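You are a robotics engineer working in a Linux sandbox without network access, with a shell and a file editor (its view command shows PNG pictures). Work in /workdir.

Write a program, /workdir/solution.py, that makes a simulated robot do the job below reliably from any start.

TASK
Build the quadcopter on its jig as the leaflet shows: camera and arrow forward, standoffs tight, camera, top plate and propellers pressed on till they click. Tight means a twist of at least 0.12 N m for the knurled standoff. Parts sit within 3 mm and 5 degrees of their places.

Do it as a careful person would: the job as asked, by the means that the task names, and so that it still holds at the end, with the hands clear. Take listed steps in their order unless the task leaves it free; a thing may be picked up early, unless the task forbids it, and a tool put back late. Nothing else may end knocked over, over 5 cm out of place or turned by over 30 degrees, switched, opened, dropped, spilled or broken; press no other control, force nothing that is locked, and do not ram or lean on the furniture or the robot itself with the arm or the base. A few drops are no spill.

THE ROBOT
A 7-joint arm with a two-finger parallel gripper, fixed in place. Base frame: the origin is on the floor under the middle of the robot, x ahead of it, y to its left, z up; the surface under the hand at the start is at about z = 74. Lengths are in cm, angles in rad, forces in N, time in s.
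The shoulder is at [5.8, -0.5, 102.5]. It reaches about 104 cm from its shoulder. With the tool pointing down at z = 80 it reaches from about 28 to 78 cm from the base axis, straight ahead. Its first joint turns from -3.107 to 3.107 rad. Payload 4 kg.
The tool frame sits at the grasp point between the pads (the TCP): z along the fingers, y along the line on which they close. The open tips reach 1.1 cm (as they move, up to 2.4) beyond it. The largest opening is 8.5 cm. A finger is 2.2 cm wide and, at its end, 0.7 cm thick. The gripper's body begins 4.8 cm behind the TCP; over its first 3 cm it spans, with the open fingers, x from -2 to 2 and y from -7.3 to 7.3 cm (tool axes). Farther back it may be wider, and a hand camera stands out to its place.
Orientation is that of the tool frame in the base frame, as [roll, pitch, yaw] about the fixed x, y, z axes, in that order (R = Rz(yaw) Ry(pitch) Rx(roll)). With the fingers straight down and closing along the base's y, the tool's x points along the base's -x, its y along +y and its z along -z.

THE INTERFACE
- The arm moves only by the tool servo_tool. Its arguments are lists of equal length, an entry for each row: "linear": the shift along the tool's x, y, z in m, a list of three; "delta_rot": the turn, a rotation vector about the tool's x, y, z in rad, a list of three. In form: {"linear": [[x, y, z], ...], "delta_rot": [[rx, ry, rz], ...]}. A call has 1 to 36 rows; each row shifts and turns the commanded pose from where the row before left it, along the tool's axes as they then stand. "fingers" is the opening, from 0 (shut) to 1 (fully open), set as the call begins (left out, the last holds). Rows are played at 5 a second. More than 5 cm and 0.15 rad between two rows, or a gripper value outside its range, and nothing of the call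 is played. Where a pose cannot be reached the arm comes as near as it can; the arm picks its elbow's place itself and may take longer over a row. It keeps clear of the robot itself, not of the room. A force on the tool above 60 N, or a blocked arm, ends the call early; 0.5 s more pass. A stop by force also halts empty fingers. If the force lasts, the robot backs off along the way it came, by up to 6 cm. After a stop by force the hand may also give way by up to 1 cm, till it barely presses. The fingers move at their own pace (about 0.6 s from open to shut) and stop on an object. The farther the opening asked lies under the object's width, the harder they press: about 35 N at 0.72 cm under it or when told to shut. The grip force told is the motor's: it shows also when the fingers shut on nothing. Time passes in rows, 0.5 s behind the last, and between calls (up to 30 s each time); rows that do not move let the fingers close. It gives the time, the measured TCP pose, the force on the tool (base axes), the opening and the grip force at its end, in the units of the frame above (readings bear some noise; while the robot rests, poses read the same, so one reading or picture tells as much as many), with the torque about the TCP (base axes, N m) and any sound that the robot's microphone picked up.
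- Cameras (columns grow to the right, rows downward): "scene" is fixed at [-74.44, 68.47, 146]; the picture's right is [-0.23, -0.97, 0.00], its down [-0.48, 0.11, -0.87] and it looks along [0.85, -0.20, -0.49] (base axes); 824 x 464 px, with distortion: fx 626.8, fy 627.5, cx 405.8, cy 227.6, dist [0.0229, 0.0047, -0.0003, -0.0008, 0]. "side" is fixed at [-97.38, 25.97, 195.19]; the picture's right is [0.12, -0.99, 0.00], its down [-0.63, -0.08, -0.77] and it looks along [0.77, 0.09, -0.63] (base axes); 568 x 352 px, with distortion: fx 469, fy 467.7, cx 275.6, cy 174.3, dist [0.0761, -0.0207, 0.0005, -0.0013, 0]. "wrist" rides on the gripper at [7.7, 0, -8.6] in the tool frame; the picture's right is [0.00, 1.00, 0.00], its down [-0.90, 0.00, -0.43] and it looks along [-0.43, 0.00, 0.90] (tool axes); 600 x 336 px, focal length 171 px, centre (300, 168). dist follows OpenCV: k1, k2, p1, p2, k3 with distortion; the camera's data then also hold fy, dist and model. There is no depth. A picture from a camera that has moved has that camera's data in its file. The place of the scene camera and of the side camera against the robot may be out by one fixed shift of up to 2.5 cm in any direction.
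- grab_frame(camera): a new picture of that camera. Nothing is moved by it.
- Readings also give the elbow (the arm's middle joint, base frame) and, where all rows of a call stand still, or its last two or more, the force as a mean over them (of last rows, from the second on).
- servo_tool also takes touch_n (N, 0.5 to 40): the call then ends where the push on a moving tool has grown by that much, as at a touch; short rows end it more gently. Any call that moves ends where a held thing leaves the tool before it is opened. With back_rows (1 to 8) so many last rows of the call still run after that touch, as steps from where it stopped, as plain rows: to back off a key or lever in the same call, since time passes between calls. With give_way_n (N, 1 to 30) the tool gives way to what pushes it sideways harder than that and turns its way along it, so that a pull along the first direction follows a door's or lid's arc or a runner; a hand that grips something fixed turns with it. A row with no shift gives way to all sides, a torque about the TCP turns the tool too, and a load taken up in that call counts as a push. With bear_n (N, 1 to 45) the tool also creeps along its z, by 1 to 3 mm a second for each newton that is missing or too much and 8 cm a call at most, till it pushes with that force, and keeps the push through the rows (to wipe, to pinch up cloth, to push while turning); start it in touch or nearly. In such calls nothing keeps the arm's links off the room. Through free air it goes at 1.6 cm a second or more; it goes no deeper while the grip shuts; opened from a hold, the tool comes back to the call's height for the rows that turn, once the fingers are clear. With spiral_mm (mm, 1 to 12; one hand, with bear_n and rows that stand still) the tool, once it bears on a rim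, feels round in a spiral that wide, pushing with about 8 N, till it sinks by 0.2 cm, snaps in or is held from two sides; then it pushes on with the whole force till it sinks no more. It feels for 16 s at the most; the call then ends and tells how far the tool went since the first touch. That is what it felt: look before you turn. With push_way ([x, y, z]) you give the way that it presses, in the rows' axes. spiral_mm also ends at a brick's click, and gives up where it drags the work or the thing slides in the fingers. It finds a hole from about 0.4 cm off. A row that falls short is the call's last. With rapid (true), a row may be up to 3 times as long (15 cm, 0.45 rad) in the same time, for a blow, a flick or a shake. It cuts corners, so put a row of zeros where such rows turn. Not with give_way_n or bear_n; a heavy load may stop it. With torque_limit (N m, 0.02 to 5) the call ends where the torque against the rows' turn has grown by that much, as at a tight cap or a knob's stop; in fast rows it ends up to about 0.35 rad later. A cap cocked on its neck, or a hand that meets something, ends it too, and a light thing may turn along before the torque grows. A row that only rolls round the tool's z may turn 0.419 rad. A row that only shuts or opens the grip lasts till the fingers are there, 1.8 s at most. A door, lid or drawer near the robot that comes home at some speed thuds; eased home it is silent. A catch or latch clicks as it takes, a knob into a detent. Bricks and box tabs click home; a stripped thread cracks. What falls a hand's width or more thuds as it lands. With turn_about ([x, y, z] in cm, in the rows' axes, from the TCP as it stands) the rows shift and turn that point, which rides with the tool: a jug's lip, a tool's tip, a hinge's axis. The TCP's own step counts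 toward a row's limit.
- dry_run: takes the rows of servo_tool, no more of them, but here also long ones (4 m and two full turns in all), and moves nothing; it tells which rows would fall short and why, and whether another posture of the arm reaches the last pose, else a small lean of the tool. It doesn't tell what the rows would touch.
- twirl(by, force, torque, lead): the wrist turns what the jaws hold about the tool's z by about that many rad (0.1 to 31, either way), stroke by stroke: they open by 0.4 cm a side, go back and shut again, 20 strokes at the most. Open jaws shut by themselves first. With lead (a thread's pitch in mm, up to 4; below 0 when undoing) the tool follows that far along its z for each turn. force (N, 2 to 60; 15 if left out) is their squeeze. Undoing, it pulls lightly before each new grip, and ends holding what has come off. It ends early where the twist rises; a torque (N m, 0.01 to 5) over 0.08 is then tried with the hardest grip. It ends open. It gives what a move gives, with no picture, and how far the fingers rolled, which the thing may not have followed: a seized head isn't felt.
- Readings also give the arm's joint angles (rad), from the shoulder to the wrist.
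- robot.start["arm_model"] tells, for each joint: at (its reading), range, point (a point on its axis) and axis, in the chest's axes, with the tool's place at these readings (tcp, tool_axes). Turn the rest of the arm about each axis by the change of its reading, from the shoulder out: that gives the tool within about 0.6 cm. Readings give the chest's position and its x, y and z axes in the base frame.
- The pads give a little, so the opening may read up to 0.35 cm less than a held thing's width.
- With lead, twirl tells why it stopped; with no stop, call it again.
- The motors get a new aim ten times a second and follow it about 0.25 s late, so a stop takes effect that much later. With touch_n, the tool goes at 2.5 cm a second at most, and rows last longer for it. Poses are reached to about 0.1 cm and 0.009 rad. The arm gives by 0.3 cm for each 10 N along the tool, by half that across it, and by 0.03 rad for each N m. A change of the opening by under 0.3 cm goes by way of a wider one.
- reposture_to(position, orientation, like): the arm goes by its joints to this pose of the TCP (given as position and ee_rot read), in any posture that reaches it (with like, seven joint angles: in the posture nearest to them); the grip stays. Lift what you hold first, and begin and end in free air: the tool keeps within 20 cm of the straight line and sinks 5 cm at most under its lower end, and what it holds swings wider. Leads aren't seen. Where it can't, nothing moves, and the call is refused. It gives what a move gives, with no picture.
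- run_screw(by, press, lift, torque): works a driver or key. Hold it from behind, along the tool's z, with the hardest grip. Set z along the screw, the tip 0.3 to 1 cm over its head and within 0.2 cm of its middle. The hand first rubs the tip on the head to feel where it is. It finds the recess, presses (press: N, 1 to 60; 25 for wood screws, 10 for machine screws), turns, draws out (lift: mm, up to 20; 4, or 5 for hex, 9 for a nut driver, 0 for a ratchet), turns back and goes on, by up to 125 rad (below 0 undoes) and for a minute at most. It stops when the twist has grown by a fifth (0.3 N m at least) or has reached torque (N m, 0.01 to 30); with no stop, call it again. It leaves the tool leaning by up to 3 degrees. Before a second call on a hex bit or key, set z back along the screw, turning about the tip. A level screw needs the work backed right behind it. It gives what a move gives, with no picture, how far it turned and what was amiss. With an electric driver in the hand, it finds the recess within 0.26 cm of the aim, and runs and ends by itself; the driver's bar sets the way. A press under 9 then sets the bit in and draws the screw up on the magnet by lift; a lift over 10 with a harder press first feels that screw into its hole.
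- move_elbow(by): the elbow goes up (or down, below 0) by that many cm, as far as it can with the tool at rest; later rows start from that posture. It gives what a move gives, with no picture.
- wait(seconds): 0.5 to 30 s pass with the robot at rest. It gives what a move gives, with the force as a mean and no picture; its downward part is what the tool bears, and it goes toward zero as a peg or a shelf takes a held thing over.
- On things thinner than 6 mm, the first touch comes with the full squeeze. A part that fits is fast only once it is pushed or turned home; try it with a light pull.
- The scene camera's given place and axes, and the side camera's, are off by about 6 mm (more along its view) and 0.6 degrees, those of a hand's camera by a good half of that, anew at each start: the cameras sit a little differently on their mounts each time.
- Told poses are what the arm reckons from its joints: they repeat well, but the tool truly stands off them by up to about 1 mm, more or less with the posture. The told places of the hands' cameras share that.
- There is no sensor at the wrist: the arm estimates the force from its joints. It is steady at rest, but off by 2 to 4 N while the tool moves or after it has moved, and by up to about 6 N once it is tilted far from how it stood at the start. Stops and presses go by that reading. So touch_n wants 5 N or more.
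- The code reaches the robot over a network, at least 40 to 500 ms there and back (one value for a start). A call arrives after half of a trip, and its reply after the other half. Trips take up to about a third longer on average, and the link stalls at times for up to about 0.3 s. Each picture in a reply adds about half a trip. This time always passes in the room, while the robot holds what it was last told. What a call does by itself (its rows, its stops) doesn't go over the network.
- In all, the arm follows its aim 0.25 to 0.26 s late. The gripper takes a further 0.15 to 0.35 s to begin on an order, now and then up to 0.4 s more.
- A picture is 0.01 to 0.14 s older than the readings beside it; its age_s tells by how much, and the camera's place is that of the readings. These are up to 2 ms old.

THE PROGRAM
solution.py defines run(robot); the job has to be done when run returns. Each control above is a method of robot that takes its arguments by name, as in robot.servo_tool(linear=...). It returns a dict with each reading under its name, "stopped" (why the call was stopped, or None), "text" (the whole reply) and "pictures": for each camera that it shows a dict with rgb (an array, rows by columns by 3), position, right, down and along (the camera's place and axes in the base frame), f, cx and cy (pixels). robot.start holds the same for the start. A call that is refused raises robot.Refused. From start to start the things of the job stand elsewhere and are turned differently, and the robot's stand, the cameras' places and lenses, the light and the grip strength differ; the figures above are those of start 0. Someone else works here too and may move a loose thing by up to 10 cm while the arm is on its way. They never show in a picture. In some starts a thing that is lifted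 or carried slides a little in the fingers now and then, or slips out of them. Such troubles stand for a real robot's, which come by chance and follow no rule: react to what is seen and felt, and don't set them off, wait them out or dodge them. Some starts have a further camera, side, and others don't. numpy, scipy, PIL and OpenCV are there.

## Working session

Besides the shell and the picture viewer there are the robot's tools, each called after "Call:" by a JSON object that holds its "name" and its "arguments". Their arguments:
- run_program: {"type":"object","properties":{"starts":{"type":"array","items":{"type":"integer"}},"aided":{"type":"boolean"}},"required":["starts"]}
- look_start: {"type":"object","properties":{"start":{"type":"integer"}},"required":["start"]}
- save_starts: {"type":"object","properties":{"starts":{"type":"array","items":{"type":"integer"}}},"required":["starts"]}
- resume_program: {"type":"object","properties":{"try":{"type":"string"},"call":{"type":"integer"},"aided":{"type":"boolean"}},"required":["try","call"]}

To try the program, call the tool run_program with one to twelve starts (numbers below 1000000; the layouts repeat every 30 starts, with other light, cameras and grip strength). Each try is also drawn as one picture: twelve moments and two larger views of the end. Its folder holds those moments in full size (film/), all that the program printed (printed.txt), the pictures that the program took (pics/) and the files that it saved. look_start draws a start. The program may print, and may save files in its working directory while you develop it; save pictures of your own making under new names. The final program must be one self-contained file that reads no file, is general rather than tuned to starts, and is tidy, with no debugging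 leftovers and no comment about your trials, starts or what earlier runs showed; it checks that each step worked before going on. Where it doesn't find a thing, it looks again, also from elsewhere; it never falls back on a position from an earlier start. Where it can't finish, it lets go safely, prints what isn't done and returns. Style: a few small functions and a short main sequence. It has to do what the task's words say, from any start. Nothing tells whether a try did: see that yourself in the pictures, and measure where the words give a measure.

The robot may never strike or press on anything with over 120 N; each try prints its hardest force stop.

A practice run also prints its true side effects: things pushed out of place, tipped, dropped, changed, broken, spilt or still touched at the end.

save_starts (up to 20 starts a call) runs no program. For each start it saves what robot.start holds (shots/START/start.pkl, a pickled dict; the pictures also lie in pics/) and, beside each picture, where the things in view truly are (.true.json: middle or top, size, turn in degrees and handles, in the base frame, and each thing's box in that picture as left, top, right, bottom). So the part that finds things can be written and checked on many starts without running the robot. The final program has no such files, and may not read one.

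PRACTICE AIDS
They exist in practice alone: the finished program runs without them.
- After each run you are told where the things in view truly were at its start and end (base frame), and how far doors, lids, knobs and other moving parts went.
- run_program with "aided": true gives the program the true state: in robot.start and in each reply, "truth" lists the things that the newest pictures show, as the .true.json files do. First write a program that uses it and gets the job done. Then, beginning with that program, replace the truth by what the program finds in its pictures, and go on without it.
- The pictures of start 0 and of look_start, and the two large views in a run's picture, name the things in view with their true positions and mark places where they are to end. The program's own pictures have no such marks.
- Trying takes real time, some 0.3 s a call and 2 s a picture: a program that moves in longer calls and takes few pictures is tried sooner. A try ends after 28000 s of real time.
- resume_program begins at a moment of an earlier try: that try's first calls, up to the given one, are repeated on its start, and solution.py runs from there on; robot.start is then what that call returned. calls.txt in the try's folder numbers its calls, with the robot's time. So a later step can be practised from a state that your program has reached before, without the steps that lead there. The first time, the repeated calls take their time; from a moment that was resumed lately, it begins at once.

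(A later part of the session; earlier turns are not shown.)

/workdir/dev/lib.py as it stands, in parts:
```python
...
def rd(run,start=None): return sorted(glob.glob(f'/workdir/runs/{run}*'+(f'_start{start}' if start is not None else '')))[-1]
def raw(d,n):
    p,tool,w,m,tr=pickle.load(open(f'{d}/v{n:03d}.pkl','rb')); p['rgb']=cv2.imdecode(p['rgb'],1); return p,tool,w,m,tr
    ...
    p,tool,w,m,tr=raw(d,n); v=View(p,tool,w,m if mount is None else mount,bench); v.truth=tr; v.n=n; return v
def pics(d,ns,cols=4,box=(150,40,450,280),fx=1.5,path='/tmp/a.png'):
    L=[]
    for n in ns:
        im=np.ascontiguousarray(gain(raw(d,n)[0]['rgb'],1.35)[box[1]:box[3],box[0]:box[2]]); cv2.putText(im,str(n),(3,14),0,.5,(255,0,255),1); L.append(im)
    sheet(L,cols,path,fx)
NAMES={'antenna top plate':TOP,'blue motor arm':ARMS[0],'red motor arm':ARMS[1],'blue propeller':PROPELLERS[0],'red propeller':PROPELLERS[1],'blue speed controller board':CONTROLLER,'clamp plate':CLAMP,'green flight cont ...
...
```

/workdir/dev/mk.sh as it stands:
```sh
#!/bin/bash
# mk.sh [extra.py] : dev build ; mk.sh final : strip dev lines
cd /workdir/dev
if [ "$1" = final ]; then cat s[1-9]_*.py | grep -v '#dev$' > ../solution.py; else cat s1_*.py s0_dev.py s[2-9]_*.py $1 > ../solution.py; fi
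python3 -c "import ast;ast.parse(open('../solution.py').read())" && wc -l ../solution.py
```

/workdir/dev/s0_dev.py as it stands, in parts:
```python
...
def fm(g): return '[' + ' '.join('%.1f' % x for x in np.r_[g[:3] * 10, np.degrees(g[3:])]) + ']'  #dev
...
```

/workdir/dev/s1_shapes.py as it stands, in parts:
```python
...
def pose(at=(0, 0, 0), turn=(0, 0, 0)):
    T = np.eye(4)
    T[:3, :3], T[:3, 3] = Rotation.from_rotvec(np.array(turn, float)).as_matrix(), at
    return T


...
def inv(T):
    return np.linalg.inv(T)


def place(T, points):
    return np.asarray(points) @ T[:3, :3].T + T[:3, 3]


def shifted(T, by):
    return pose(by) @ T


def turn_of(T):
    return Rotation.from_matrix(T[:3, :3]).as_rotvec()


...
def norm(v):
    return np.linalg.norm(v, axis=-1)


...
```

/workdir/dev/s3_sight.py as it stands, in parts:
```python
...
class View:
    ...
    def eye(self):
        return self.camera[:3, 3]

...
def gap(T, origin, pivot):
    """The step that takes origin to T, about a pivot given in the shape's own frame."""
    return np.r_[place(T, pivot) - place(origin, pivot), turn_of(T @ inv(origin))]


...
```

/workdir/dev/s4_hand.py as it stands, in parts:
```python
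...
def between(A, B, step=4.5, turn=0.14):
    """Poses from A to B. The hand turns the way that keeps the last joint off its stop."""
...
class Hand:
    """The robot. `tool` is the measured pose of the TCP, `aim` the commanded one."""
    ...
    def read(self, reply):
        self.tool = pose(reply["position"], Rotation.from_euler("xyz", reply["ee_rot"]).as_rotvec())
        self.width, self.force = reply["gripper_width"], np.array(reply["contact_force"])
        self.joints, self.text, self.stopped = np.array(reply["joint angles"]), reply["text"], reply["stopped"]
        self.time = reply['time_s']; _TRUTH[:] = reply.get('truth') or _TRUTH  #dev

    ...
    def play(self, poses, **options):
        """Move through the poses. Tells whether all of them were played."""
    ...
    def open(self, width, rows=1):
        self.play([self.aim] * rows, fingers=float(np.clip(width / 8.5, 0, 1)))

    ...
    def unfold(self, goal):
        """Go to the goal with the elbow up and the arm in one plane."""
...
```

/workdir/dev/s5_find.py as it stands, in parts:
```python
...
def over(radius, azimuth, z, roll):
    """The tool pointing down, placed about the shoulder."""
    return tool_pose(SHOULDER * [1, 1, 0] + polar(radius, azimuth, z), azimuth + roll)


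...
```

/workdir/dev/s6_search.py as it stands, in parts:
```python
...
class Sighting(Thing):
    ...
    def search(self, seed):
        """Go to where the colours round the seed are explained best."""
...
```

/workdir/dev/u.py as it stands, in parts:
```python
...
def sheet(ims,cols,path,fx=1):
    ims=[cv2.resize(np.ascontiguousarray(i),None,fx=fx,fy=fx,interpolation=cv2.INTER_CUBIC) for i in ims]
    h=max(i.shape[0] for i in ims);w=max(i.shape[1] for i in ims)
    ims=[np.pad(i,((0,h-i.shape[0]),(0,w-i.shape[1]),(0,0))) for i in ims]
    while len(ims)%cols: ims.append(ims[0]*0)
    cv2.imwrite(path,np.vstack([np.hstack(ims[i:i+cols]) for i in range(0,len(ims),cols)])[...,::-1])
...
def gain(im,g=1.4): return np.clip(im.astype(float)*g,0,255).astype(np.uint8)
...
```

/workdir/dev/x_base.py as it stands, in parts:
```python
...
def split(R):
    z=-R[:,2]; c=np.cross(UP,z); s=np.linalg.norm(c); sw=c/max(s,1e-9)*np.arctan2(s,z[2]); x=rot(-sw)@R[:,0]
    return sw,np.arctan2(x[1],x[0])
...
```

```bash
cd /workdir/runs && for s in 1 4; do echo == $s; grep -n -E "==|!!|twirl|down|after|plan|look round|covered|hemmed|leaflet|spot taken|short|refused" 011_start$s/printed.txt | cut -c1-170 | head -75; done
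```

```text
== 1
3:[22] leaflet (-20.5 9.7 0.00 y1 t0) missing [] weak [('blue arm', np.float64(0.21)), ('flight controller', np.float64(0.16))]
4:[22] == bottom plate t 66 cpu 17
6:[24]  plan aside at 14.0 0.0 3.2 w 2.8 lean 0 cost 0.50
13:[29]  plan aside at -0.0 -0.0 2.5 w 1.8 lean 0 cost 0.00
20:[34]  plan direct at 0.0 3.2 3.8 w 6.8 lean 10 cost 0.73
25:[37]  down [-0.0 -0.4 -0.1 -0.1 -0.1 0.0] [-2. -0.  1.] 
27:[38] == blue arm t 184 cpu 21
29:[40]  plan direct at 7.8 -0.0 2.4 w 1.8 lean 0 cost 0.00
34:[43]  down [0.4 0.1 -0.7 -0.3 -0.1 0.0] [-2. -1.  1.] 
36:[44] == red arm t 222 cpu 22
38:[46]  plan direct at 7.8 0.0 2.4 w 1.8 lean 0 cost 0.33
39:[47] !! the part has moved 
40:[47] look round [14.2 -7.5  1. ]
42:[52]  plan direct at 7.8 0.0 2.4 w 1.8 lean 0 cost 0.30
47:[55]  down [0.4 -0.3 0.5 0.1 -0.0 0.2] [-2. -0.  5.] 
49:[56] == blue arm t 278 cpu 26
51:[58]  plan direct at 7.8 0.0 2.4 w 1.8 lean 0 cost 0.30
56:[61]  down [0.5 -0.0 1.3 -0.2 0.1 0.0] [-1. -0.  0.] 
58:[62] == red arm t 314 cpu 27
60:[64]  plan direct at 7.8 -0.0 2.4 w 1.8 lean 0 cost 0.00
65:[67]  down [-0.6 0.0 -1.1 -0.1 0.2 0.2] [-3.  0.  1.] 
67:[68] == clamp plate t 350 cpu 28
69:[70]  plan direct at 0.0 1.4 3.0 w 3.3 lean 0 cost 0.62
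74:[73]  down [0.6 0.6 0.1 -0.1 0.1 0.1] [-1. -2.  1.] 
76:[74] == standoff t 389 cpu 30
78:[76]  plan direct at 0.0 0.0 4.3 w 1.6 lean 0 cost 0.00
83:[79]  down [0.4 -0.5 36.7 -0.2 -0.2 -0.2] [-1.  1.  0.] stopped in row 6: TOUCH
85:[79]  after [-0.6 -0.3 1.4 0.3 -0.9 -0.2]
86:[79]  twirl [-1.3 1.1 2.1 1.3 -0.0 fingers rolled: 12.008 / strokes: 6
87:[79]  twirl [-1.3 1.3 3.2 3.0 -0.6 fingers rolled: 12.008 / strokes: 6
88:[79]  twirl [-0.2 2.0 2.1 -2.1 2.6 fingers rolled: 12.008 / strokes: 5
89:[79]  twirl [-1.4 2.2 2.1 1.3 0.2  fingers rolled: 1.885 / strokes: 3 / stopped: the twist at the wrist rose to the torque asked for
91:[80] == standoff t 632 cpu 31
93:[82]  plan direct at -0.0 -0.0 4.3 w 1.6 lean 0 cost 0.02
98:[85]  down [-0.7 0.8 4.5 0.0 0.1 0.0] [-0.  2.  2.] stopped in row 18: TOUCH
99:[85]  twirl [-0.6 -0.1 3.5 1.5 -0. fingers rolled: 12.008 / strokes: 6
100:[85]  twirl [0.8 2.1 3.0 -3.9 1.8  fingers rolled: 12.008 / strokes: 5
101:[85]  twirl [0.4 2.1 2.5 -2.1 1.2  fingers rolled: 12.008 / strokes: 5
102:[85]  twirl [-1.5 1.0 1.9 0.9 -0.6 fingers rolled: 2.234 / strokes: 3 / stopped: the twist at the wrist rose to the torque asked for
104:[86] == standoff t 856 cpu 31
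106:[88]  plan direct at -0.0 -0.0 4.3 w 1.6 lean 0 cost 0.04
111:[91]  down [0.0 -0.1 4.7 0.2 0.3 0.1] [-2. -3.  1.] stopped in row 18: TOUCH
112:[91]  twirl [1.2 2.5 4.2 -0.2 -1.3 fingers rolled: 12.008 / strokes: 5
113:[91]  twirl [1.3 1.0 3.8 -0.4 -1.5 fingers rolled: 12.008 / strokes: 6
114:[91]  twirl [2.8 -1.0 3.2 -0.0 1.6 fingers rolled: 12.008 / strokes: 5
115:[91]  twirl [2.5 2.1 2.7 -0.3 -2.0 fingers rolled: 1.99 / strokes: 3 / stopped: the twist at the wrist rose to the torque asked for
117:[92] == standoff t 1071 cpu 32
119:[94]  plan aside at -0.0 -0.3 4.5 w 1.6 lean 20 cost 0.64
126:[99]  plan aside at -0.5 -2.0 3.0 w 1.6 lean 90 cost 4.04
133:[104]  plan aside at 0.0 1.8 3.0 w 1.6 lean 90 cost 3.99
140:[109]  plan aside at 0.5 2.0 3.0 w 1.6 lean 90 cost 4.13
147:[114]  plan aside at 0.0 1.8 3.0 w 1.6 lean 90 cost 3.96
154:[119]  plan aside at 0.0 2.1 3.0 w 1.6 lean 90 cost 4.03
161:[124]  plan aside at 0.0 1.8 3.0 w 1.6 lean 90 cost 4.06
168:[129]  plan aside at 0.0 1.8 3.0 w 1.6 lean 90 cost 4.01
175:[134]  plan aside at 0.0 2.1 3.0 w 1.6 lean 90 cost 4.01
182:[139]  plan aside at -0.0 -1.8 3.0 w 1.6 lean 90 cost 4.03
189:[144]  plan aside at 0.0 1.8 3.0 w 1.6 lean 90 cost 4.00
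196:[149]  plan aside at 0.0 2.1 3.0 w 1.6 lean 90 cost 3.97
203:[154]  plan aside at 0.0 2.1 3.0 w 1.6 lean 90 cost 4.04
210:[159]  plan aside at -0.5 2.0 3.0 w 1.6 lean 90 cost 3.96
217:[164]  plan aside at 0.0 2.1 3.0 w 1.6 lean 90 cost 4.01
224:[169]  plan aside at 0.0 1.8 3.0 w 1.6 lean 90 cost 4.00
== 4
3:[22] leaflet (-16.6 11.8 0.00 y5 t0) missing [] weak [('blue arm', np.float64(0.3)), ('speed controller', np.float64(0.2))]
4:[22] == bottom plate t 75 cpu 18
6:[24]  plan aside at 14.0 -0.0 3.2 w 2.8 lean 0 cost 0.50
13:[29]  plan aside at 14.0 -0.0 3.2 w 2.8 lean 0 cost 0.52
17:[31] !! the part slipped out stopped in row 8: the held thing left the tool
18:[31] look round [ -0.6 -16.9   1. ]
20:[36]  plan aside at 7.8 -0.0 2.5 w 1.8 lean 0 cost 0.23
27:[41]  plan direct at 3.2 0.0 3.6 w 6.8 lean 0 cost 0.35
32:[44]  down [0.2 0.2 -0.5 0.2 -0.1 0.1] [0. 0. 1.] 
34:[45] == blue arm t 250 cpu 27
36:[47]  plan direct at 7.8 -0.0 2.4 w 1.8 lean 0 cost 0.00
41:[50]  down [-0.4 -0.4 -0.6 -0.2 -0.3 -0.1] [ 1. -1.  2.] 
43:[51] == red arm t 291 cpu 29
45:[53]  plan direct at 7.8 0.0 2.4 w 1.8 lean 0 cost 0.30
49:[55] !! the part is not seen in the fingers 
50:[55] look round [ 13.7 -37.7   1. ]
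52:[60]  plan direct at 7.8 0.0 2.4 w 1.8 lean 0 cost 0.35
57:[63]  down [0.8 0.2 0.4 0.1 0.2 -0.2] [0. 0. 2.] 
59:[64] == blue arm t 371 cpu 33
61:[66]  plan direct at 7.8 -0.0 2.4 w 1.8 lean 0 cost 0.22
66:[69]  down [0.4 0.2 -0.5 -0.1 0.1 0.1] [1. 1. 1.] 
68:[70] == red arm t 416 cpu 34
70:[72]  plan direct at 7.8 -0.0 2.4 w 1.8 lean 0 cost 0.00
75:[75]  down [0.1 -0.5 43.8 -0.1 0.0 -0.3] [1. 1. 2.] stopped in row 5: TOUCH
77:[75]  after [1.0 1.2 41.3 -0.8 -1.1 1.9]
79:[76]  down [-0.8 0.2 -0.1 0.1 0.1 0.1] [ 1. -0.  0.] 
81:[77] == clamp plate t 484 cpu 35
83:[79]  plan direct at 5.7 -0.0 2.8 w 2.6 lean 10 cost 1.31
88:[82]  down [0.4 -0.5 -0.4 -0.0 -0.3 -0.0] [-0. -0.  5.] 
90:[83] == standoff t 524 cpu 36
92:[85]  plan aside at 0.0 2.1 3.5 w 1.6 lean 60 cost 2.24
99:[90]  plan aside at 0.0 2.1 3.5 w 1.6 lean 60 cost 1.83
106:[95]  plan direct at -0.0 -0.0 4.3 w 1.6 lean 0 cost 0.00
111:[98]  down [-0.1 -0.8 3.5 0.2 0.1 -0.3] [1. 1. 3.] stopped in row 18: TOUCH
112:[98]  twirl [-1.2 1.2 2.5 0.0 -1.9 fingers rolled: 12.008 / strokes: 5
113:[98]  twirl [1.0 -0.1 2.2 -0.3 0.6 fingers rolled: 12.008 / strokes: 5
114:[98]  twirl [0.2 1.5 1.8 0.1 1.2 9 fingers rolled: 12.008 / strokes: 5
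115:[98]  twirl [-0.6 1.5 1.8 0.3 2.0  fingers rolled: 2.513 / strokes: 3 / stopped: the twist at the wrist rose to the torque asked for
117:[99] == standoff t 817 cpu 38
119:[101]  plan direct at -0.0 -0.0 4.3 w 1.6 lean 0 cost 0.02
123:[103] !! the part slipped out heard: thud / stopped in row 15: the held thing left the tool
124:[103] look round [-11.  -11.5   1. ]
126:[108]  plan aside at -0.5 2.0 3.0 w 1.6 lean 90 cost 4.80
129:[109] !! the part slipped out stopped in row 4: the held thing left the tool
130:[109] look round [-13.4 -18.3   1. ]
132:[114] !! no way to take the part 
133:[114] look round [ -6.2 -24.1   1. ]
135:[119] !! no way to take the part 
136:[119] look round [ -7.2 -25.1   1. ]
138:[124] !! no way to take the part 
139:[124] look round [ -8.5 -25.7   1. ]
141:[129] !! no way to take the part 
142:[129] look round [ -9.8 -26.2   1. ]
144:[134] !! no way to take the part 
145:[134] look round [-10.8 -26.3   1. ]
147:[139] !! no way to take the part 
148:[139] look round [-11.7 -26.1   1. ]
150:[144] !! no way to take the part 
151:[144] look round [-12.5 -26.1   1. ]
153:[149] !! no way to take the part 
154:[149] look round [-13.1 -25.9   1. ]
156:[154] !! no way to take the part 
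157:[154] look round [-13.6 -25.7   1. ]
159:[159] !! no way to take the part 
160:[159] look round [-14.  -25.4   1. ]
162:[164] !! no way to take the part 
163:[164] look round [-14.2 -25.3   1. ]
165:[169] !! no way to take the part 
166:[169] look round [-14.5 -25.2   1. ]
168:[174] !! no way to take the part 
169:[174] look round [-14.7 -25.2   1. ]
171:[179] !! no way to take the part 
172:[179] look round [-14.8 -25.    1. ]
```

```bash
cd /workdir/runs && sed -n '37,41p;76,90p;117,127p' 011_start1/printed.txt | cut -c1-190; echo; sed -n '12,19p;44,51p;70,79p;90,131p' 011_start4/printed.txt | cut -c1-190
```

```text
[46]  fit red arm (14.4 0.3 -0.00 y-92 t0) sup 0.87 T(2 0 0 t0)
[46]  plan direct at 7.8 0.0 2.4 w 1.8 lean 0 cost 0.33
[47] !! the part has moved 
[47] look round [14.2 -7.5  1. ]
[52]  fit red arm (14.9 6.1 -0.01 y-91 t0) sup 0.86 T(1 1 0 t0)
[74] == standoff t 389 cpu 30
[76]  fit standoff (-13.2 -13.5 0.00 y-28 t0) sup 0.95 T(0 1 0 t0)
[76]  plan direct at 0.0 0.0 4.3 w 1.6 lean 0 cost 0.00
[77]  fit standoff (-13.2 -13.5 0.00 y-34 t0) sup 0.97 T(0 1 0 t0)
[77]  shut 1.48 of 1.60 [-2. -1.  1.]
[78]  held [-1.0 -1.4 0.8 0.3 1.2 0.0] sup 0.81 w 1.48 T(1 2 1 t0)
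[79]  held [-1.0 2.0 1.0 0.0 0.2 -0.0] sup 0.83 w 1.48 T(2 -1 3 t1)
[79]  down [0.4 -0.5 36.7 -0.2 -0.2 -0.2] [-1.  1.  0.] stopped in row 6: TOUCH
[79]  bear 10 {'spiral_mm': 3} [2. 3. 9.] the tool went since the first touch: [-0.11, -0.11, -0.18]
[79]  after [-0.6 -0.3 1.4 0.3 -0.9 -0.2]
[79]  twirl [-1.3 1.1 2.1 1.3 -0.0 fingers rolled: 12.008 / strokes: 6
[79]  twirl [-1.3 1.3 3.2 3.0 -0.6 fingers rolled: 12.008 / strokes: 6
[79]  twirl [-0.2 2.0 2.1 -2.1 2.6 fingers rolled: 12.008 / strokes: 5
[79]  twirl [-1.4 2.2 2.1 1.3 0.2  fingers rolled: 1.885 / strokes: 3 / stopped: the twist at the wrist rose to the torque asked for
[80]  end [-0.3 0.5 0.5 0.4 -0.9 -0.0] sup 0.84 col 0.79 T(0 1 0 t0)
[92] == standoff t 1071 cpu 32
[94]  fit standoff (-16.2 -44.9 0.00 y83 t0) sup 0.85 T(1 -0 0 t0)
[94]  plan aside at -0.0 -0.3 4.5 w 1.6 lean 20 cost 0.64
[95]  fit standoff (-16.2 -44.9 0.01 y78 t0) sup 0.87 T(1 -0 0 t0)
[95]  shut 1.48 of 1.60 [-1. -1. -2.]
[96]  held [-18.4 -0.8 19.8 -0.3 -6.6 -3.6] sup 0.84 w 1.48 T(10 6 26 t1)
[97]  held [1.6 -0.8 -0.8 -0.4 -1.2 -0.8] sup 0.82 w 1.48 T(-1 8 25 t7)
[97]  aside (-1.0 -46.0 0.00 y157 t0) [0.1 -0.1 -1.8 -0.1 0.0 0.3] [-1.  1. -1.]
[99]  fit standoff (-2.3 -46.4 0.72 y-173 t88) sup 0.72 T(0 1 -1 t90)
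[99]  plan aside at -0.5 -2.0 3.0 w 1.6 lean 90 cost 4.04
[100]  fit standoff (-2.4 -46.4 0.79 y-173 t90) sup 0.79 T(0 1 -1 t90)

[29]  fit red arm (-9.1 -4.5 0.39 y-1 t1) sup 0.83 T(-0 1 1 t0)
[29]  plan aside at 14.0 -0.0 3.2 w 2.8 lean 0 cost 0.52
[30]  fit red arm (-9.1 -4.5 0.49 y-1 t0) sup 0.77 T(-0 1 1 t0)
[30]  shut 2.81 of 2.82 [1. 0. 4.]
[31]  held [-0.3 -0.3 0.1 -1.1 2.2 1.0] sup 0.88 w 2.81 T(0 0 0 t0)
[31] !! the part slipped out stopped in row 8: the held thing left the tool
[31] look round [ -0.6 -16.9   1. ]
[36]  fit red arm (-9.8 -9.2 0.52 y19 t0) sup 0.82 T(-0 1 0 t0)
[53]  fit red arm (13.9 -30.0 -0.01 y-91 t0) sup 0.90 T(-0 1 -0 t0)
[53]  plan direct at 7.8 0.0 2.4 w 1.8 lean 0 cost 0.30
[54]  fit red arm (13.9 -30.0 -0.01 y-91 t0) sup 0.89 T(-0 1 -0 t0)
[54]  shut 1.88 of 1.82 [ 1. -0.  2.]
[55]  held [-9.5 0.5 10.1 -0.7 76.6 -0.7] sup 0.19 w 0.00 
[55] !! the part is not seen in the fingers 
[55] look round [ 13.7 -37.7   1. ]
[60]  fit red arm (17.7 -21.1 0.59 y-105 t2) sup 0.75 T(0 0 -0 t3)
[72]  plan direct at 7.8 -0.0 2.4 w 1.8 lean 0 cost 0.00
[73]  fit red arm (-3.1 -53.1 -0.02 y133 t0) sup 0.87 T(-1 1 -0 t0)
[73]  shut 1.88 of 1.82 [ 1. -1.  2.]
[74]  held [-0.2 0.1 1.0 0.2 -0.4 0.3] sup 0.88 w 1.88 T(0 1 1 t0)
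[75]  held [-1.1 0.3 0.9 -0.9 -0.3 -0.0] sup 0.84 w 1.83 T(2 -1 2 t1)
[75]  down [0.1 -0.5 43.8 -0.1 0.0 -0.3] [1. 1. 2.] stopped in row 5: TOUCH
[75]  bear 10 {'spiral_mm': 3} [-0.  0.  8.] the tool went since the first touch: [-0.15, 0.02, -0.46]
[75]  after [1.0 1.2 41.3 -0.8 -1.1 1.9]
[76]  held [-0.2 0.3 0.1 -0.1 4.0 -0.3] sup 0.80 w 1.83 T(0 -1 2 t4)
[76]  down [-0.8 0.2 -0.1 0.1 0.1 0.1] [ 1. -0.  0.] 
[83] == standoff t 524 cpu 36
[85]  fit standoff (13.3 -24.8 0.65 y169 t86) sup 0.81 T(-0 1 -1 t90)
[85]  plan aside at 0.0 2.1 3.5 w 1.6 lean 60 cost 2.24
[86]  fit standoff (13.3 -24.9 0.73 y170 t88) sup 0.85 T(-0 0 -1 t90)
[86]  shut 1.48 of 1.60 [ 0. -0.  4.]
[87]  held [0.3 0.3 1.5 -0.0 -2.2 -0.3] sup 0.85 w 1.48 T(-1 -1 1 t90)
[88]  held [-0.4 1.0 0.6 -0.0 -0.6 -0.1] sup 0.85 w 1.48 T(1 -1 1 t90)
[88]  aside (19.3 -34.0 0.80 y-127 t90) [-0.0 0.6 -0.7 0.2 -0.1 0.1] [1. 0. 1.]
[90]  fit standoff (19.0 -33.9 1.00 y-128 t94) sup 0.89 T(-1 0 -2 t90)
[90]  plan aside at 0.0 2.1 3.5 w 1.6 lean 60 cost 1.83
[91]  fit standoff (19.0 -33.9 0.87 y-129 t92) sup 0.86 T(-1 0 -2 t90)
[91]  shut 1.51 of 1.60 [ 2. -2.  5.]
[92]  held [-0.1 0.1 1.6 0.2 1.1 1.1] sup 0.85 w 1.51 T(0 1 -0 t91)
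[93]  held [-0.4 0.0 -0.1 0.0 0.2 0.2] sup 0.68 w 1.51 T(-0 1 -0 t2)
[93]  aside (17.0 -33.9 0.02 y-1 t2) [-0.1 0.6 -0.6 0.1 0.2 0.0] [ 1. -1.  2.]
[95]  fit standoff (17.0 -34.0 -0.01 y131 t0) sup 0.82 T(-0 1 -0 t0)
[95]  plan direct at -0.0 -0.0 4.3 w 1.6 lean 0 cost 0.00
[96]  fit standoff (17.0 -34.0 -0.01 y129 t0) sup 0.85 T(-0 1 -0 t0)
[96]  shut 1.59 of 1.60 [2. 0. 3.]
[97]  held [-0.7 0.2 1.5 0.1 -0.1 -0.1] sup 0.84 w 1.59 T(0 1 1 t0)
[98]  held [-0.4 -0.1 0.0 -0.0 0.6 -0.0] sup 0.66 w 1.59 T(0 1 2 t0)
[98]  down [-0.1 -0.8 3.5 0.2 0.1 -0.3] [1. 1. 3.] stopped in row 18: TOUCH
[98]  twirl [-1.2 1.2 2.5 0.0 -1.9 fingers rolled: 12.008 / strokes: 5
[98]  twirl [1.0 -0.1 2.2 -0.3 0.6 fingers rolled: 12.008 / strokes: 5
[98]  twirl [0.2 1.5 1.8 0.1 1.2 9 fingers rolled: 12.008 / strokes: 5
[98]  twirl [-0.6 1.5 1.8 0.3 2.0  fingers rolled: 2.513 / strokes: 3 / stopped: the twist at the wrist rose to the torque asked for
[99]  end [-0.1 0.5 0.7 1.1 -0.9 0.3] sup 0.71 col 0.62 T(-0 1 0 t0)
[99] == standoff t 817 cpu 38
[101]  fit standoff (-21.4 -31.7 -0.01 y173 t0) sup 0.84 T(-0 1 -0 t0)
[101]  plan direct at -0.0 -0.0 4.3 w 1.6 lean 0 cost 0.02
[102]  fit standoff (-21.4 -31.7 -0.01 y165 t0) sup 0.80 T(-0 1 -0 t0)
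[102]  shut 1.48 of 1.60 [-0. -0.  2.]
[103]  held [-0.3 0.9 1.3 -0.4 -0.1 0.0] sup 0.84 w 1.48 T(-1 2 2 t1)
[103] !! the part slipped out heard: thud / stopped in row 15: the held thing left the tool
[103] look round [-11.  -11.5   1. ]
[108]  fit standoff (-10.5 -18.8 1.01 y-84 t94) sup 0.82 T(-1 1 -2 t90)
[108]  plan aside at -0.5 2.0 3.0 w 1.6 lean 90 cost 4.80
[109]  fit standoff (-10.4 -18.8 0.85 y-84 t91) sup 0.82 T(-0 1 -2 t90)
[109]  shut 1.19 of 1.60 [-1. -1.  8.]
[109] !! the part slipped out stopped in row 4: the held thing left the tool
[109] look round [-13.4 -18.3   1. ]
[114]  fit standoff (-9.3 -19.6 0.95 y-85 t93) sup 0.81 T(-0 0 -1 t90)
```

```bash
cd /workdir/dev && cat > t.py <<'E'
from lib import *
L=[]
for s,ns in ((3,(163,164,146,152)),(1,(47,96,97,98)),(4,(54,55,87,88))):
    d=rd('011',s)
    for n in ns:
        im=np.ascontiguousarray(gain(raw(d,n)[0]['rgb'],1.3)[30:300,130:470]); cv2.putText(im,f'{s}:{n}',(3,14),0,.5,(255,0,255),1); L.append(im)
sheet(L,4,'/tmp/a.png',1.3)
E
python3 t.py
```

```text
(no output)
```

View /tmp/a.png

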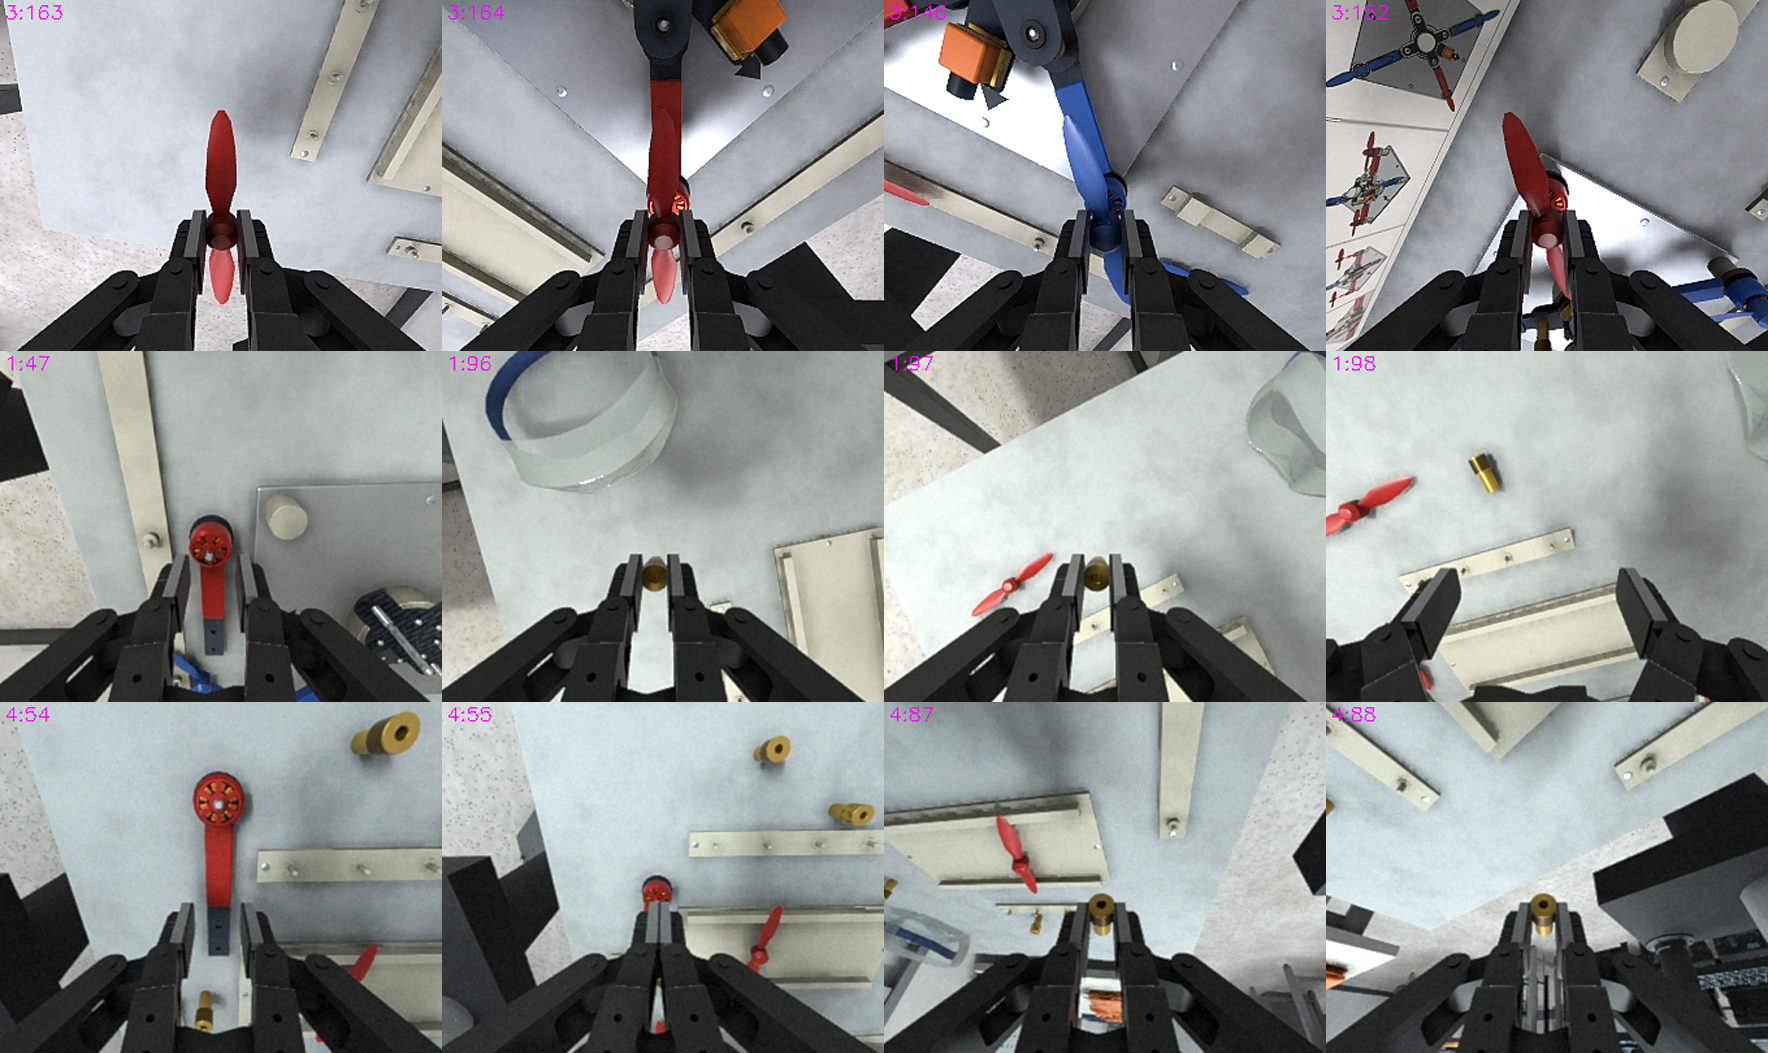

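```bash
cd /workdir/dev && cat > t.py <<'E'
from lib import *
for s in (1,3):
    d=rd('011',s); R=[]
    for n in range(1,150):
        p,tool,w,m,tr=raw(d,n)
        C=pose(p['position']); C[:3,:3]=np.c_[p['right'],p['down'],p['along']]
        L=inv(tool)@C; R.append(np.r_[L[:3,3]*10,np.degrees(turn_of(L)),p.get('age_s',-1)])
    R=np.array(R); print(p.keys()); print(np.median(R,0),R.std(0)); print((R-np.median(R,0))[[25,26,36,42,48,54,60,77,78]])
    M=raw(d,30)[3]; print(fm(gap(M,np.eye(4),np.zeros(3))))
E
python3 t.py
```

```text
dict_keys(['position', 'right', 'down', 'along', 'f', 'cx', 'cy', 'age_s', 'rgb'])
[ 76.59  -0.66 -86.23 -19.98 -20.06  88.38   0.04] [0.56 0.71 0.35 0.09 0.1  0.06 0.01]
[[ 0.06 -0.45  0.33 -0.02  0.02 -0.03 -0.  ]
 [-0.34  1.21  0.   -0.08  0.17 -0.04  0.  ]
 [-0.46  0.73 -0.49 -0.05 -0.05 -0.03  0.  ]
 [-0.33 -0.16  0.16  0.01 -0.07 -0.01  0.01]
 [ 1.24 -0.09  0.41  0.1  -0.13  0.03  0.02]
 [-0.56  1.2  -0.1  -0.08  0.07 -0.01  0.01]
 [ 0.14  0.1  -0.03  0.03 -0.03  0.03  0.01]
 [ 0.36 -0.33 -0.42  0.03  0.02 -0.01  0.01]
 [-0.06  1.41 -0.16 -0.07  0.13  0.05  0.02]]
[4.0 1.0 0.1 0.3 0.2 -0.0]
dict_keys(['position', 'right', 'down', 'along', 'f', 'cx', 'cy', 'age_s', 'rgb'])
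[ 77.68   0.61 -86.3  -19.98 -19.96  88.37   0.03] [0.75 0.94 0.37 0.08 0.08 0.06 0.01]
[[-0.17  0.77 -0.04 -0.04 -0.07  0.04  0.01]
 [-0.58 -0.27 -0.9   0.12 -0.19 -0.1  -0.01]
 [-0.24  0.24 -0.69  0.05  0.06 -0.02 -0.02]
 [ 0.17  0.34 -0.54 -0.07 -0.    0.01  0.01]
 [ 0.45 -0.72 -0.45  0.05  0.14  0.02  0.01]
 [ 0.27 -1.31  0.17 -0.    0.07  0.03 -0.02]
 [ 0.2  -0.97  0.1  -0.03  0.01 -0.01 -0.  ]
 [-1.66  0.57  0.4  -0.11 -0.    0.03  0.  ]
 [ 0.14 -0.2   0.57 -0.   -0.02 -0.03  0.01]]
[0.2 -2.5 5.8 0.2 -0.3 0.1]
```

```bash
cd /workdir/dev
cat > e.py <<'E'
def run(robot):
    h = Hand(robot); h.unfold(over(42, 0.35, 104, 0))
    P = lambda: fm(gap(h.tool, h.aim, np.zeros(3)))
    def grabs(k=3):
        o = [P()]
        for _ in range(k):
            t = h.time; r = robot.grab_frame(camera='wrist'); h.read(r); o.append('+%.2f ' % (h.time - t) + P())
        print(*o); return r
    h.read(robot.wait(seconds=1)); h.aim = h.tool
    for still in (0, 0, 1, 2):
        for goal in (over(55, .8, 90, 1), over(45, .3, 95, 0)):
            h.play(between(h.aim, goal) + [goal] * still); print(still, end=' '); r = grabs()
    for st in (2.5, .5):
        goal = shifted(h.aim, -5 * Z); h.play(between(h.aim, goal, st)); print('down', st, end=' '); grabs()
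    print([k for k in r])
    print([k for k in robot.servo_tool(linear=[[0, 0, 0]], delta_rot=[[0, 0, 0]])])
E
./mk.sh e.py
```

```text
1619 ../solution.py
```

Call:
{"name": "run_program", "arguments": {"starts": [3], "aided": true}}

```text
start 3: the program crashed; ended at 12 s after 4 calls; force stops 0; side effects: none; picture: runs/012_start3/film.png
truly, at the start (base frame, cm): studded bottom plate middle [68.1, 14.6, 77.6], turned 57.0 degrees; red motor arm middle [56.9, 29.4, 76.2], turned -150.0 degrees; blue motor arm middle [20.8, 71.3, 75.6], turned -75.0 degrees; red motor arm middle [44.1, 32.8, 76.2], turned 87.0 degrees; blue motor arm middle [39.2, 70.5, 75.6], turned 143.0 degrees; clamp plate middle [78.6, 7.9, 75.4], turned -44.0 degrees; blue speed controller board middle [60.9, 13.7, 75.6], turned -41.0 degrees; green flight controller board middle [66.4, 8.4, 75.6], turned -44.0 degrees; knurled standoff middle [23.8, 42.5, 75.6], turned 36.0 degrees; knurled standoff middle [18.3, 47.5, 75.6], turned 38.0 degrees; knurled standoff middle [31.9, 61.2, 75.6], turned 130.0 degrees; knurled standoff middle [46.7, 45.9, 75.6], turned 163.0 degrees; orange nose camera middle [92.1, 12.8, 75.1], turned -66.0 degrees; antenna top plate middle [73.5, -6.0, 74.9], turned -159.0 degrees; red propeller middle [12.0, 56.9, 74.8], turned 57.0 degrees; blue propeller middle [46.7, 14.1, 75.9], turned -45.0 degrees
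truly, at the end (base frame, cm): studded bottom plate middle [68.1, 14.6, 77.6], turned 57.0 degrees; red motor arm middle [56.9, 29.4, 76.2], turned -150.0 degrees; blue motor arm middle [20.8, 71.3, 75.6], turned -75.0 degrees; red motor arm middle [44.1, 32.8, 76.2], turned 87.0 degrees; blue motor arm middle [39.2, 70.5, 75.6], turned 143.0 degrees; clamp plate middle [78.6, 7.9, 75.4], turned -44.0 degrees; blue speed controller board middle [60.9, 13.7, 75.6], turned -41.0 degrees; green flight controller board middle [66.4, 8.4, 75.6], turned -44.0 degrees; knurled standoff middle [23.8, 42.5, 75.6], turned 36.0 degrees; knurled standoff middle [18.3, 47.5, 75.6], turned 38.0 degrees; knurled standoff middle [31.9, 61.2, 75.6], turned 130.0 degrees; knurled standoff middle [46.7, 45.9, 75.6], turned 163.0 degrees; orange nose camera middle [92.1, 12.8, 75.1], turned -66.0 degrees; antenna top plate middle [73.5, -6.0, 74.9], turned -159.0 degrees; red propeller middle [12.0, 56.9, 74.8], turned 57.0 degrees; blue propeller middle [46.7, 14.1, 75.9], turned -45.0 degrees
0 Traceback (most recent call last):
  File "<frozen runpy>", line 203, in _run_module_as_main
  File "<frozen runpy>", line 88, in _run_code
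  File "solution.py", line 1615, in run
    h.play(between(h.aim, goal) + [goal] * still); print(still, end=' '); r = grabs()
                                                                              ~~~~~^^
  File "solution.py", line 1610, in grabs
    t = h.time; r = robot.grab_frame(camera='wrist'); h.read(r); o.append('+%.2f ' % (h.time - t) + P())
                                                      ~~~~~~^^^
  File "solution.py", line 666, in read
    self.tool = pose(reply["position"], Rotation.from_euler("xyz", reply["ee_rot"]).as_rotvec())
                     ~~~~~^^^^^^^^^^^^
KeyError: 'position'
```

```bash
cd /workdir/dev && cat > e.py <<'E'
def cam(p):
    C = pose(p['position']); C[:3, :3] = Rotation.from_matrix(np.c_[p['right'], p['down'], p['along']]).as_matrix(); return C
def run(robot):
    h = Hand(robot); K = inv(h.tool) @ cam(robot.start['pictures']['wrist']); h.unfold(over(42, 0.35, 104, 0))
    print(fm(gap(K, np.eye(4), np.zeros(3))), robot.start['position'], robot.start['ee_rot'], robot.start['pictures']['wrist']['position'], robot.start['pictures']['wrist']['right'])
    P = lambda: fm(gap(h.tool, h.aim, np.zeros(3)))
    def grabs(k=3):
        o = [P()]
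        for _ in range(k):
            r = robot.grab_frame(camera='wrist'); h.tool = cam(r['pictures']['wrist']) @ inv(K); o.append(P())
        h.read(robot.wait(seconds=.5)); o.append('w' + P())
        print(*o); return r
    h.read(robot.wait(seconds=1)); h.aim = h.tool
    for still in (0, 0, 1, 2):
        for goal in (over(55, .8, 90, 1), over(45, .3, 95, 0)):
            h.play(between(h.aim, goal) + [goal] * still); print(still, end=' '); r = grabs()
    for st in (2.5, .5):
        goal = shifted(h.aim, -5 * Z); h.play(between(h.aim, goal, st)); print('down', st, end=' '); grabs()
    print([k for k in r])
    print([k for k in robot.servo_tool(linear=[[0, 0, 0]], delta_rot=[[0, 0, 0]])])
E
./mk.sh e.py
```

```text
1623 ../solution.py
```

Call:
{"name": "run_program", "arguments": {"starts": [3], "aided": true}}

```text
start 3: the program ran to its end; ended at 58 s after 53 calls; force stops 0; side effects: none; picture: runs/013_start3/film.png
truly, at the start (base frame, cm): studded bottom plate middle [68.1, 14.6, 77.6], turned 57.0 degrees; red motor arm middle [56.9, 29.4, 76.2], turned -150.0 degrees; blue motor arm middle [20.8, 71.3, 75.6], turned -75.0 degrees; red motor arm middle [44.1, 32.8, 76.2], turned 87.0 degrees; blue motor arm middle [39.2, 70.5, 75.6], turned 143.0 degrees; clamp plate middle [78.6, 7.9, 75.4], turned -44.0 degrees; blue speed controller board middle [60.9, 13.7, 75.6], turned -41.0 degrees; green flight controller board middle [66.4, 8.4, 75.6], turned -44.0 degrees; knurled standoff middle [23.8, 42.5, 75.6], turned 36.0 degrees; knurled standoff middle [18.3, 47.5, 75.6], turned 38.0 degrees; knurled standoff middle [31.9, 61.2, 75.6], turned 130.0 degrees; knurled standoff middle [46.7, 45.9, 75.6], turned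 163.0 degrees; orange nose camera middle [92.1, 12.8, 75.1], turned -66.0 degrees; antenna top plate middle [73.5, -6.0, 74.9], turned -159.0 degrees; red propeller middle [12.0, 56.9, 74.8], turned 57.0 degrees; blue propeller middle [46.7, 14.1, 75.9], turned -45.0 degrees
truly, at the end (base frame, cm): studded bottom plate middle [68.1, 14.6, 77.6], turned 57.0 degrees; red motor arm middle [56.9, 29.4, 76.2], turned -150.0 degrees; blue motor arm middle [20.8, 71.3, 75.6], turned -75.0 degrees; red motor arm middle [44.1, 32.8, 76.2], turned 87.0 degrees; blue motor arm middle [39.2, 70.5, 75.6], turned 143.0 degrees; clamp plate middle [78.6, 7.9, 75.4], turned -44.0 degrees; blue speed controller board middle [60.9, 13.7, 75.6], turned -41.0 degrees; green flight controller board middle [66.4, 8.4, 75.6], turned -44.0 degrees; knurled standoff middle [23.8, 42.5, 75.6], turned 36.0 degrees; knurled standoff middle [18.3, 47.5, 75.6], turned 38.0 degrees; knurled standoff middle [31.9, 61.2, 75.6], turned 130.0 degrees; knurled standoff middle [46.7, 45.9, 75.6], turned 163.0 degrees; orange nose camera middle [92.1, 12.8, 75.1], turned -66.0 degrees; antenna top plate middle [73.5, -6.0, 74.9], turned -159.0 degrees; red propeller middle [12.0, 56.9, 74.8], turned 57.0 degrees; blue propeller middle [46.7, 14.1, 75.9], turned -45.0 degrees
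[75.4 0.3 -86.4 -20.0 -20.0 88.4] [28.76, 35.83, 101.34] [-3.141, 0.0, -3.141] [ 21.22  35.86 109.98] [-3.e-04  1.e+00 -7.e-04]
0 [-0.4 -0.3 0.4 0.1 0.1 0.3] [0.0 0.6 0.4 0.2 -0.1 0.3] [-0.2 0.5 -0.0 0.3 -0.1 0.2] [-0.2 0.5 -0.0 0.3 -0.1 0.2] w[-0.8 -0.6 -0.2 0.3 -0.0 0.1]
0 [0.1 -1.2 0.5 -0.0 -0.0 0.1] [2.8 -0.2 0.1 -0.1 -0.1 0.2] [2.8 0.1 0.0 -0.1 -0.1 0.2] [2.8 0.1 -0.1 -0.1 -0.1 0.2] w[0.1 -0.7 0.1 -0.1 -0.0 0.2]
0 [-0.6 -0.7 0.5 -0.3 -0.2 0.1] [0.0 0.6 0.4 -0.1 -0.2 0.0] [0.0 0.7 0.3 -0.1 -0.2 -0.0] [0.0 0.6 0.3 -0.1 -0.2 -0.1] w[-0.7 -0.8 0.4 -0.1 -0.1 -0.1]
0 [-0.1 -0.6 0.0 0.1 -0.0 0.2] [3.0 -0.2 0.1 0.0 -0.2 0.4] [3.0 0.2 -0.0 0.0 -0.2 0.4] [3.3 0.4 0.1 -0.0 -0.2 0.5] w[0.3 -0.4 0.1 0.0 -0.1 0.4]
1 [-1.1 -0.2 0.3 0.0 -0.1 0.3] [-0.2 0.9 -0.0 0.1 -0.1 0.3] [-0.2 0.7 0.0 0.1 -0.1 0.2] [-0.2 0.7 0.1 0.1 -0.1 0.2] w[-0.9 -0.5 0.3 0.0 -0.1 0.2]
1 [0.2 -0.9 0.1 0.1 -0.1 0.3] [3.0 0.2 -0.2 0.1 -0.2 0.4] [3.0 0.4 -0.3 0.1 -0.2 0.4] [2.9 0.5 -0.4 0.1 -0.2 0.4] w[0.2 -0.4 -0.2 0.1 -0.0 0.4]
2 [-0.8 -0.0 0.4 0.1 -0.0 0.3] [0.2 1.3 0.5 0.1 -0.1 0.4] [0.2 1.3 0.5 0.1 -0.1 0.3] [0.2 1.3 0.5 0.2 -0.1 0.3] w[-0.8 -0.1 0.5 0.1 -0.1 0.3]
2 [0.6 -0.2 0.2 0.2 -0.1 0.1] [3.1 1.2 -0.1 0.1 -0.2 0.1] [3.0 0.2 0.0 0.2 -0.2 0.1] [3.1 0.7 -0.1 0.2 -0.2 0.1] w[0.3 -0.5 -0.1 0.1 -0.1 0.1]
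down 2.5 [-0.0 -0.7 -0.6 0.1 -0.1 0.1] [2.7 0.5 -0.8 0.1 -0.1 0.1] [2.8 0.5 -0.7 0.2 -0.2 0.1] [2.8 0.5 -0.6 0.2 -0.2 0.1] w[0.1 -0.6 -0.1 0.1 -0.1 0.1]
down 0.5 [-0.3 -0.5 -0.3 0.1 -0.1 0.1] [2.4 0.3 -0.1 0.2 -0.2 0.1] [2.5 0.4 0.1 0.2 -0.2 0.2] [2.5 0.4 0.2 0.2 -0.2 0.1] w[-0.1 -0.4 0.2 0.1 -0.1 0.1]
['stopped', 'text', 'taken', 'truth', 'pictures']
['stopped', 'text', 'time_s', 'position', 'ee_rot', 'contact_force', 'mean force', 'ft_torque', 'gripper_width', 'grip_force', 'joint angles', 'elbow', "joints allow a turn about the tool's z of", 'chest position', 'chest axes', 'truth', 'pictures']
```

```bash
cd /workdir/dev && cat > t.py <<'E'
from lib import *
import re
for s in (1,3,4):
    d=rd('011',s); A=[];b=[];P_=[];Rr=[]
    for n in range(1,170):
        p,tool,w,m,tr=raw(d,n)
        A.append(np.c_[tool[:3,:3],np.eye(3)]); b.append(p['position']-tool[:3,3]); P_.append(tool[:3,3])
    A=np.array(A);b=np.array(b);P_=np.array(P_)
    x=np.linalg.lstsq(A.reshape(-1,6),b.ravel(),rcond=None)[0]; r=(b-A@x)*10
    print(s,'k',x[:3]*10,'c',x[3:]*10,'res',r.std(0))
    Q=(P_-P_.mean(0))/30; A2=np.concatenate([A]+[np.eye(3)[None]*Q[:,i,None,None] for i in range(3)],2)
    x=np.linalg.lstsq(A2.reshape(-1,15),b.ravel(),rcond=None)[0]; r=(b-A2@x)*10
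    print('  lin',x*10,'res',r.std(0))
    T=np.array([list(map(float,m.groups())) for l in open(d+'/printed.txt') if ' fit ' in l and (m:=re.search(r'T\((\S+) (\S+) (\S+) t0',l))]); print('  truth-fit',T.mean(0),T.std(0))
E
python3 t.py
```

```text
1 k [ 76.81  -0.02 -86.52] c [-0.88 -0.3  -0.33] res [0.35 0.29 0.35]
  lin [ 76.81  -0.03 -86.52  -0.87  -0.31  -0.33  -0.09  -0.09   0.02  -0.08  -0.05   0.05  -0.32   0.33   0.15] res [0.34 0.29 0.35]
  truth-fit [0.84 0.47 0.  ] [0.49 0.5  0.  ]
3 k [ 76.81   0.02 -86.5 ] c [ 1.35  0.13 -0.15] res [0.32 0.31 0.41]
  lin [ 76.81   0.02 -86.51   1.35   0.13  -0.16  -0.02   0.01   0.1   -0.06  -0.02   0.08   0.15   0.14   0.02] res [0.31 0.31 0.4 ]
  truth-fit [-1.24 -0.03 -0.54] [0.42 0.41 0.73]
4 k [ 76.83  -0.   -86.24] c [ 0.32 -0.83 -0.03] res [0.35 0.33 0.33]
  lin [ 76.82  -0.01 -86.32   0.33  -0.83  -0.11  -0.15  -0.1    0.06  -0.08  -0.01   0.04   0.17   0.13  -0.17] res [0.34 0.32 0.33]
  truth-fit [-0.17  1.    0.17] [0.5  0.   0.37]
```

```bash
cd /workdir/dev
cat > t.py <<'E'
from lib import *
import re
N2={k.name:n for n,k in NAMES.items()}
for s in (1,3,4):
    d=rd('011',s); name=None; prev=None; out=[]
    for l in open(d+'/printed.txt'):
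        m=re.match(r'\[(\d+)\]\s+(fit (.*?) \(|held|shut)',l)
        if not m: continue
        n=int(m[1])
        if m[3]: name=N2[m[3]]
        if m[2]=='shut': prev=None
        if m[2]=='held':
            p,tool,w,mm,tr=raw(d,n); c=[u for u in tr if u['name']==name]
            if not c: continue
            q=min((place(inv(tool),np.array(u['centre'])) for u in c),key=norm)
            if prev is not None and norm(q)<12: out.append('%d:%s%s'%(n,name.split()[-1][:3],np.round((q-prev)*10).astype(int)))
            prev=q
    print(s,' '.join(out))
E
python3 t.py
```

```text
1 27:arm[ 0  1 -1] 37:pla[0 0 0] 43:arm[0 0 0] 55:arm[0 0 0] 61:arm[0 1 0] 67:arm[-1  0  0] 73:pla[0 1 1] 79:sta[0 0 0] 85:sta[ 0 -1  0] 91:sta[0 0 0] 97:sta[0 0 0] 102:sta[0 1 1] 107:sta[ 0  1 -1] 112:sta[-1  0 -1] 117:sta[0 0 1] 122:sta[-1  0  0] 127:sta[0 0 0] 132:sta[ 0  0 -1] 137:sta[0 0 0] 142:sta[0 0 0] 147:sta[ 0  0 -1] 152:sta[ 1  0 -1] 157:sta[0 0 0] 162:sta[0 1 0] 167:sta[0 0 1] 172:sta[-1  0  0]
3 27:arm[ 0 -1 -1] 32:arm[0 0 0] 37:pla[ 0  0 -1] 43:arm[ 1  0 -1] 49:arm[ 0 -1  0] 55:arm[1 0 0] 61:arm[0 0 0] 67:pla[ 1  1 -1] 73:sta[ 0 -1  0] 79:sta[1 0 0] 85:sta[0 0 1] 91:sta[0 0 0] 97:cam[0 0 0] 102:cam[0 0 0] 107:cam[0 0 0] 113:boa[0 1 0] 118:boa[1 1 0] 123:boa[1 0 0] 128:boa[-1  0  0] 134:boa[ 0  0 -1] 140:pla[0 0 1] 146:pro[0 1 0] 164:pro[ 0  0 -1] 169:pro[ 0  0 -1] 174:pro[ 0 -1  0] 179:pro[0 0 0] 184:pro[0 0 0] 189:pro[0 0 1] 194:pro[ 1 -1 -1] 199:pro[1 0 0] 204:pro[0 0 0] 209:pro[0 0 1] 214:pro[-1  0  0] 219:pro[-1  0  0] 224:pro[ 0  0 -1] 229:pro[0 0 0] 234:pro[1 0 0] 239:pro[ 0 -1  0]
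4 27:arm[ 0  0 -1] 39:arm[1 1 0] 44:pla[1 0 0] 50:arm[1 0 0] 63:arm[1 0 0] 69:arm[-1  0  0] 75:arm[ 0 -1  0] 76:arm[-1  1  0] 82:pla[1 0 0] 88:sta[0 0 1] 93:sta[0 0 0] 98:sta[0 0 0]
```

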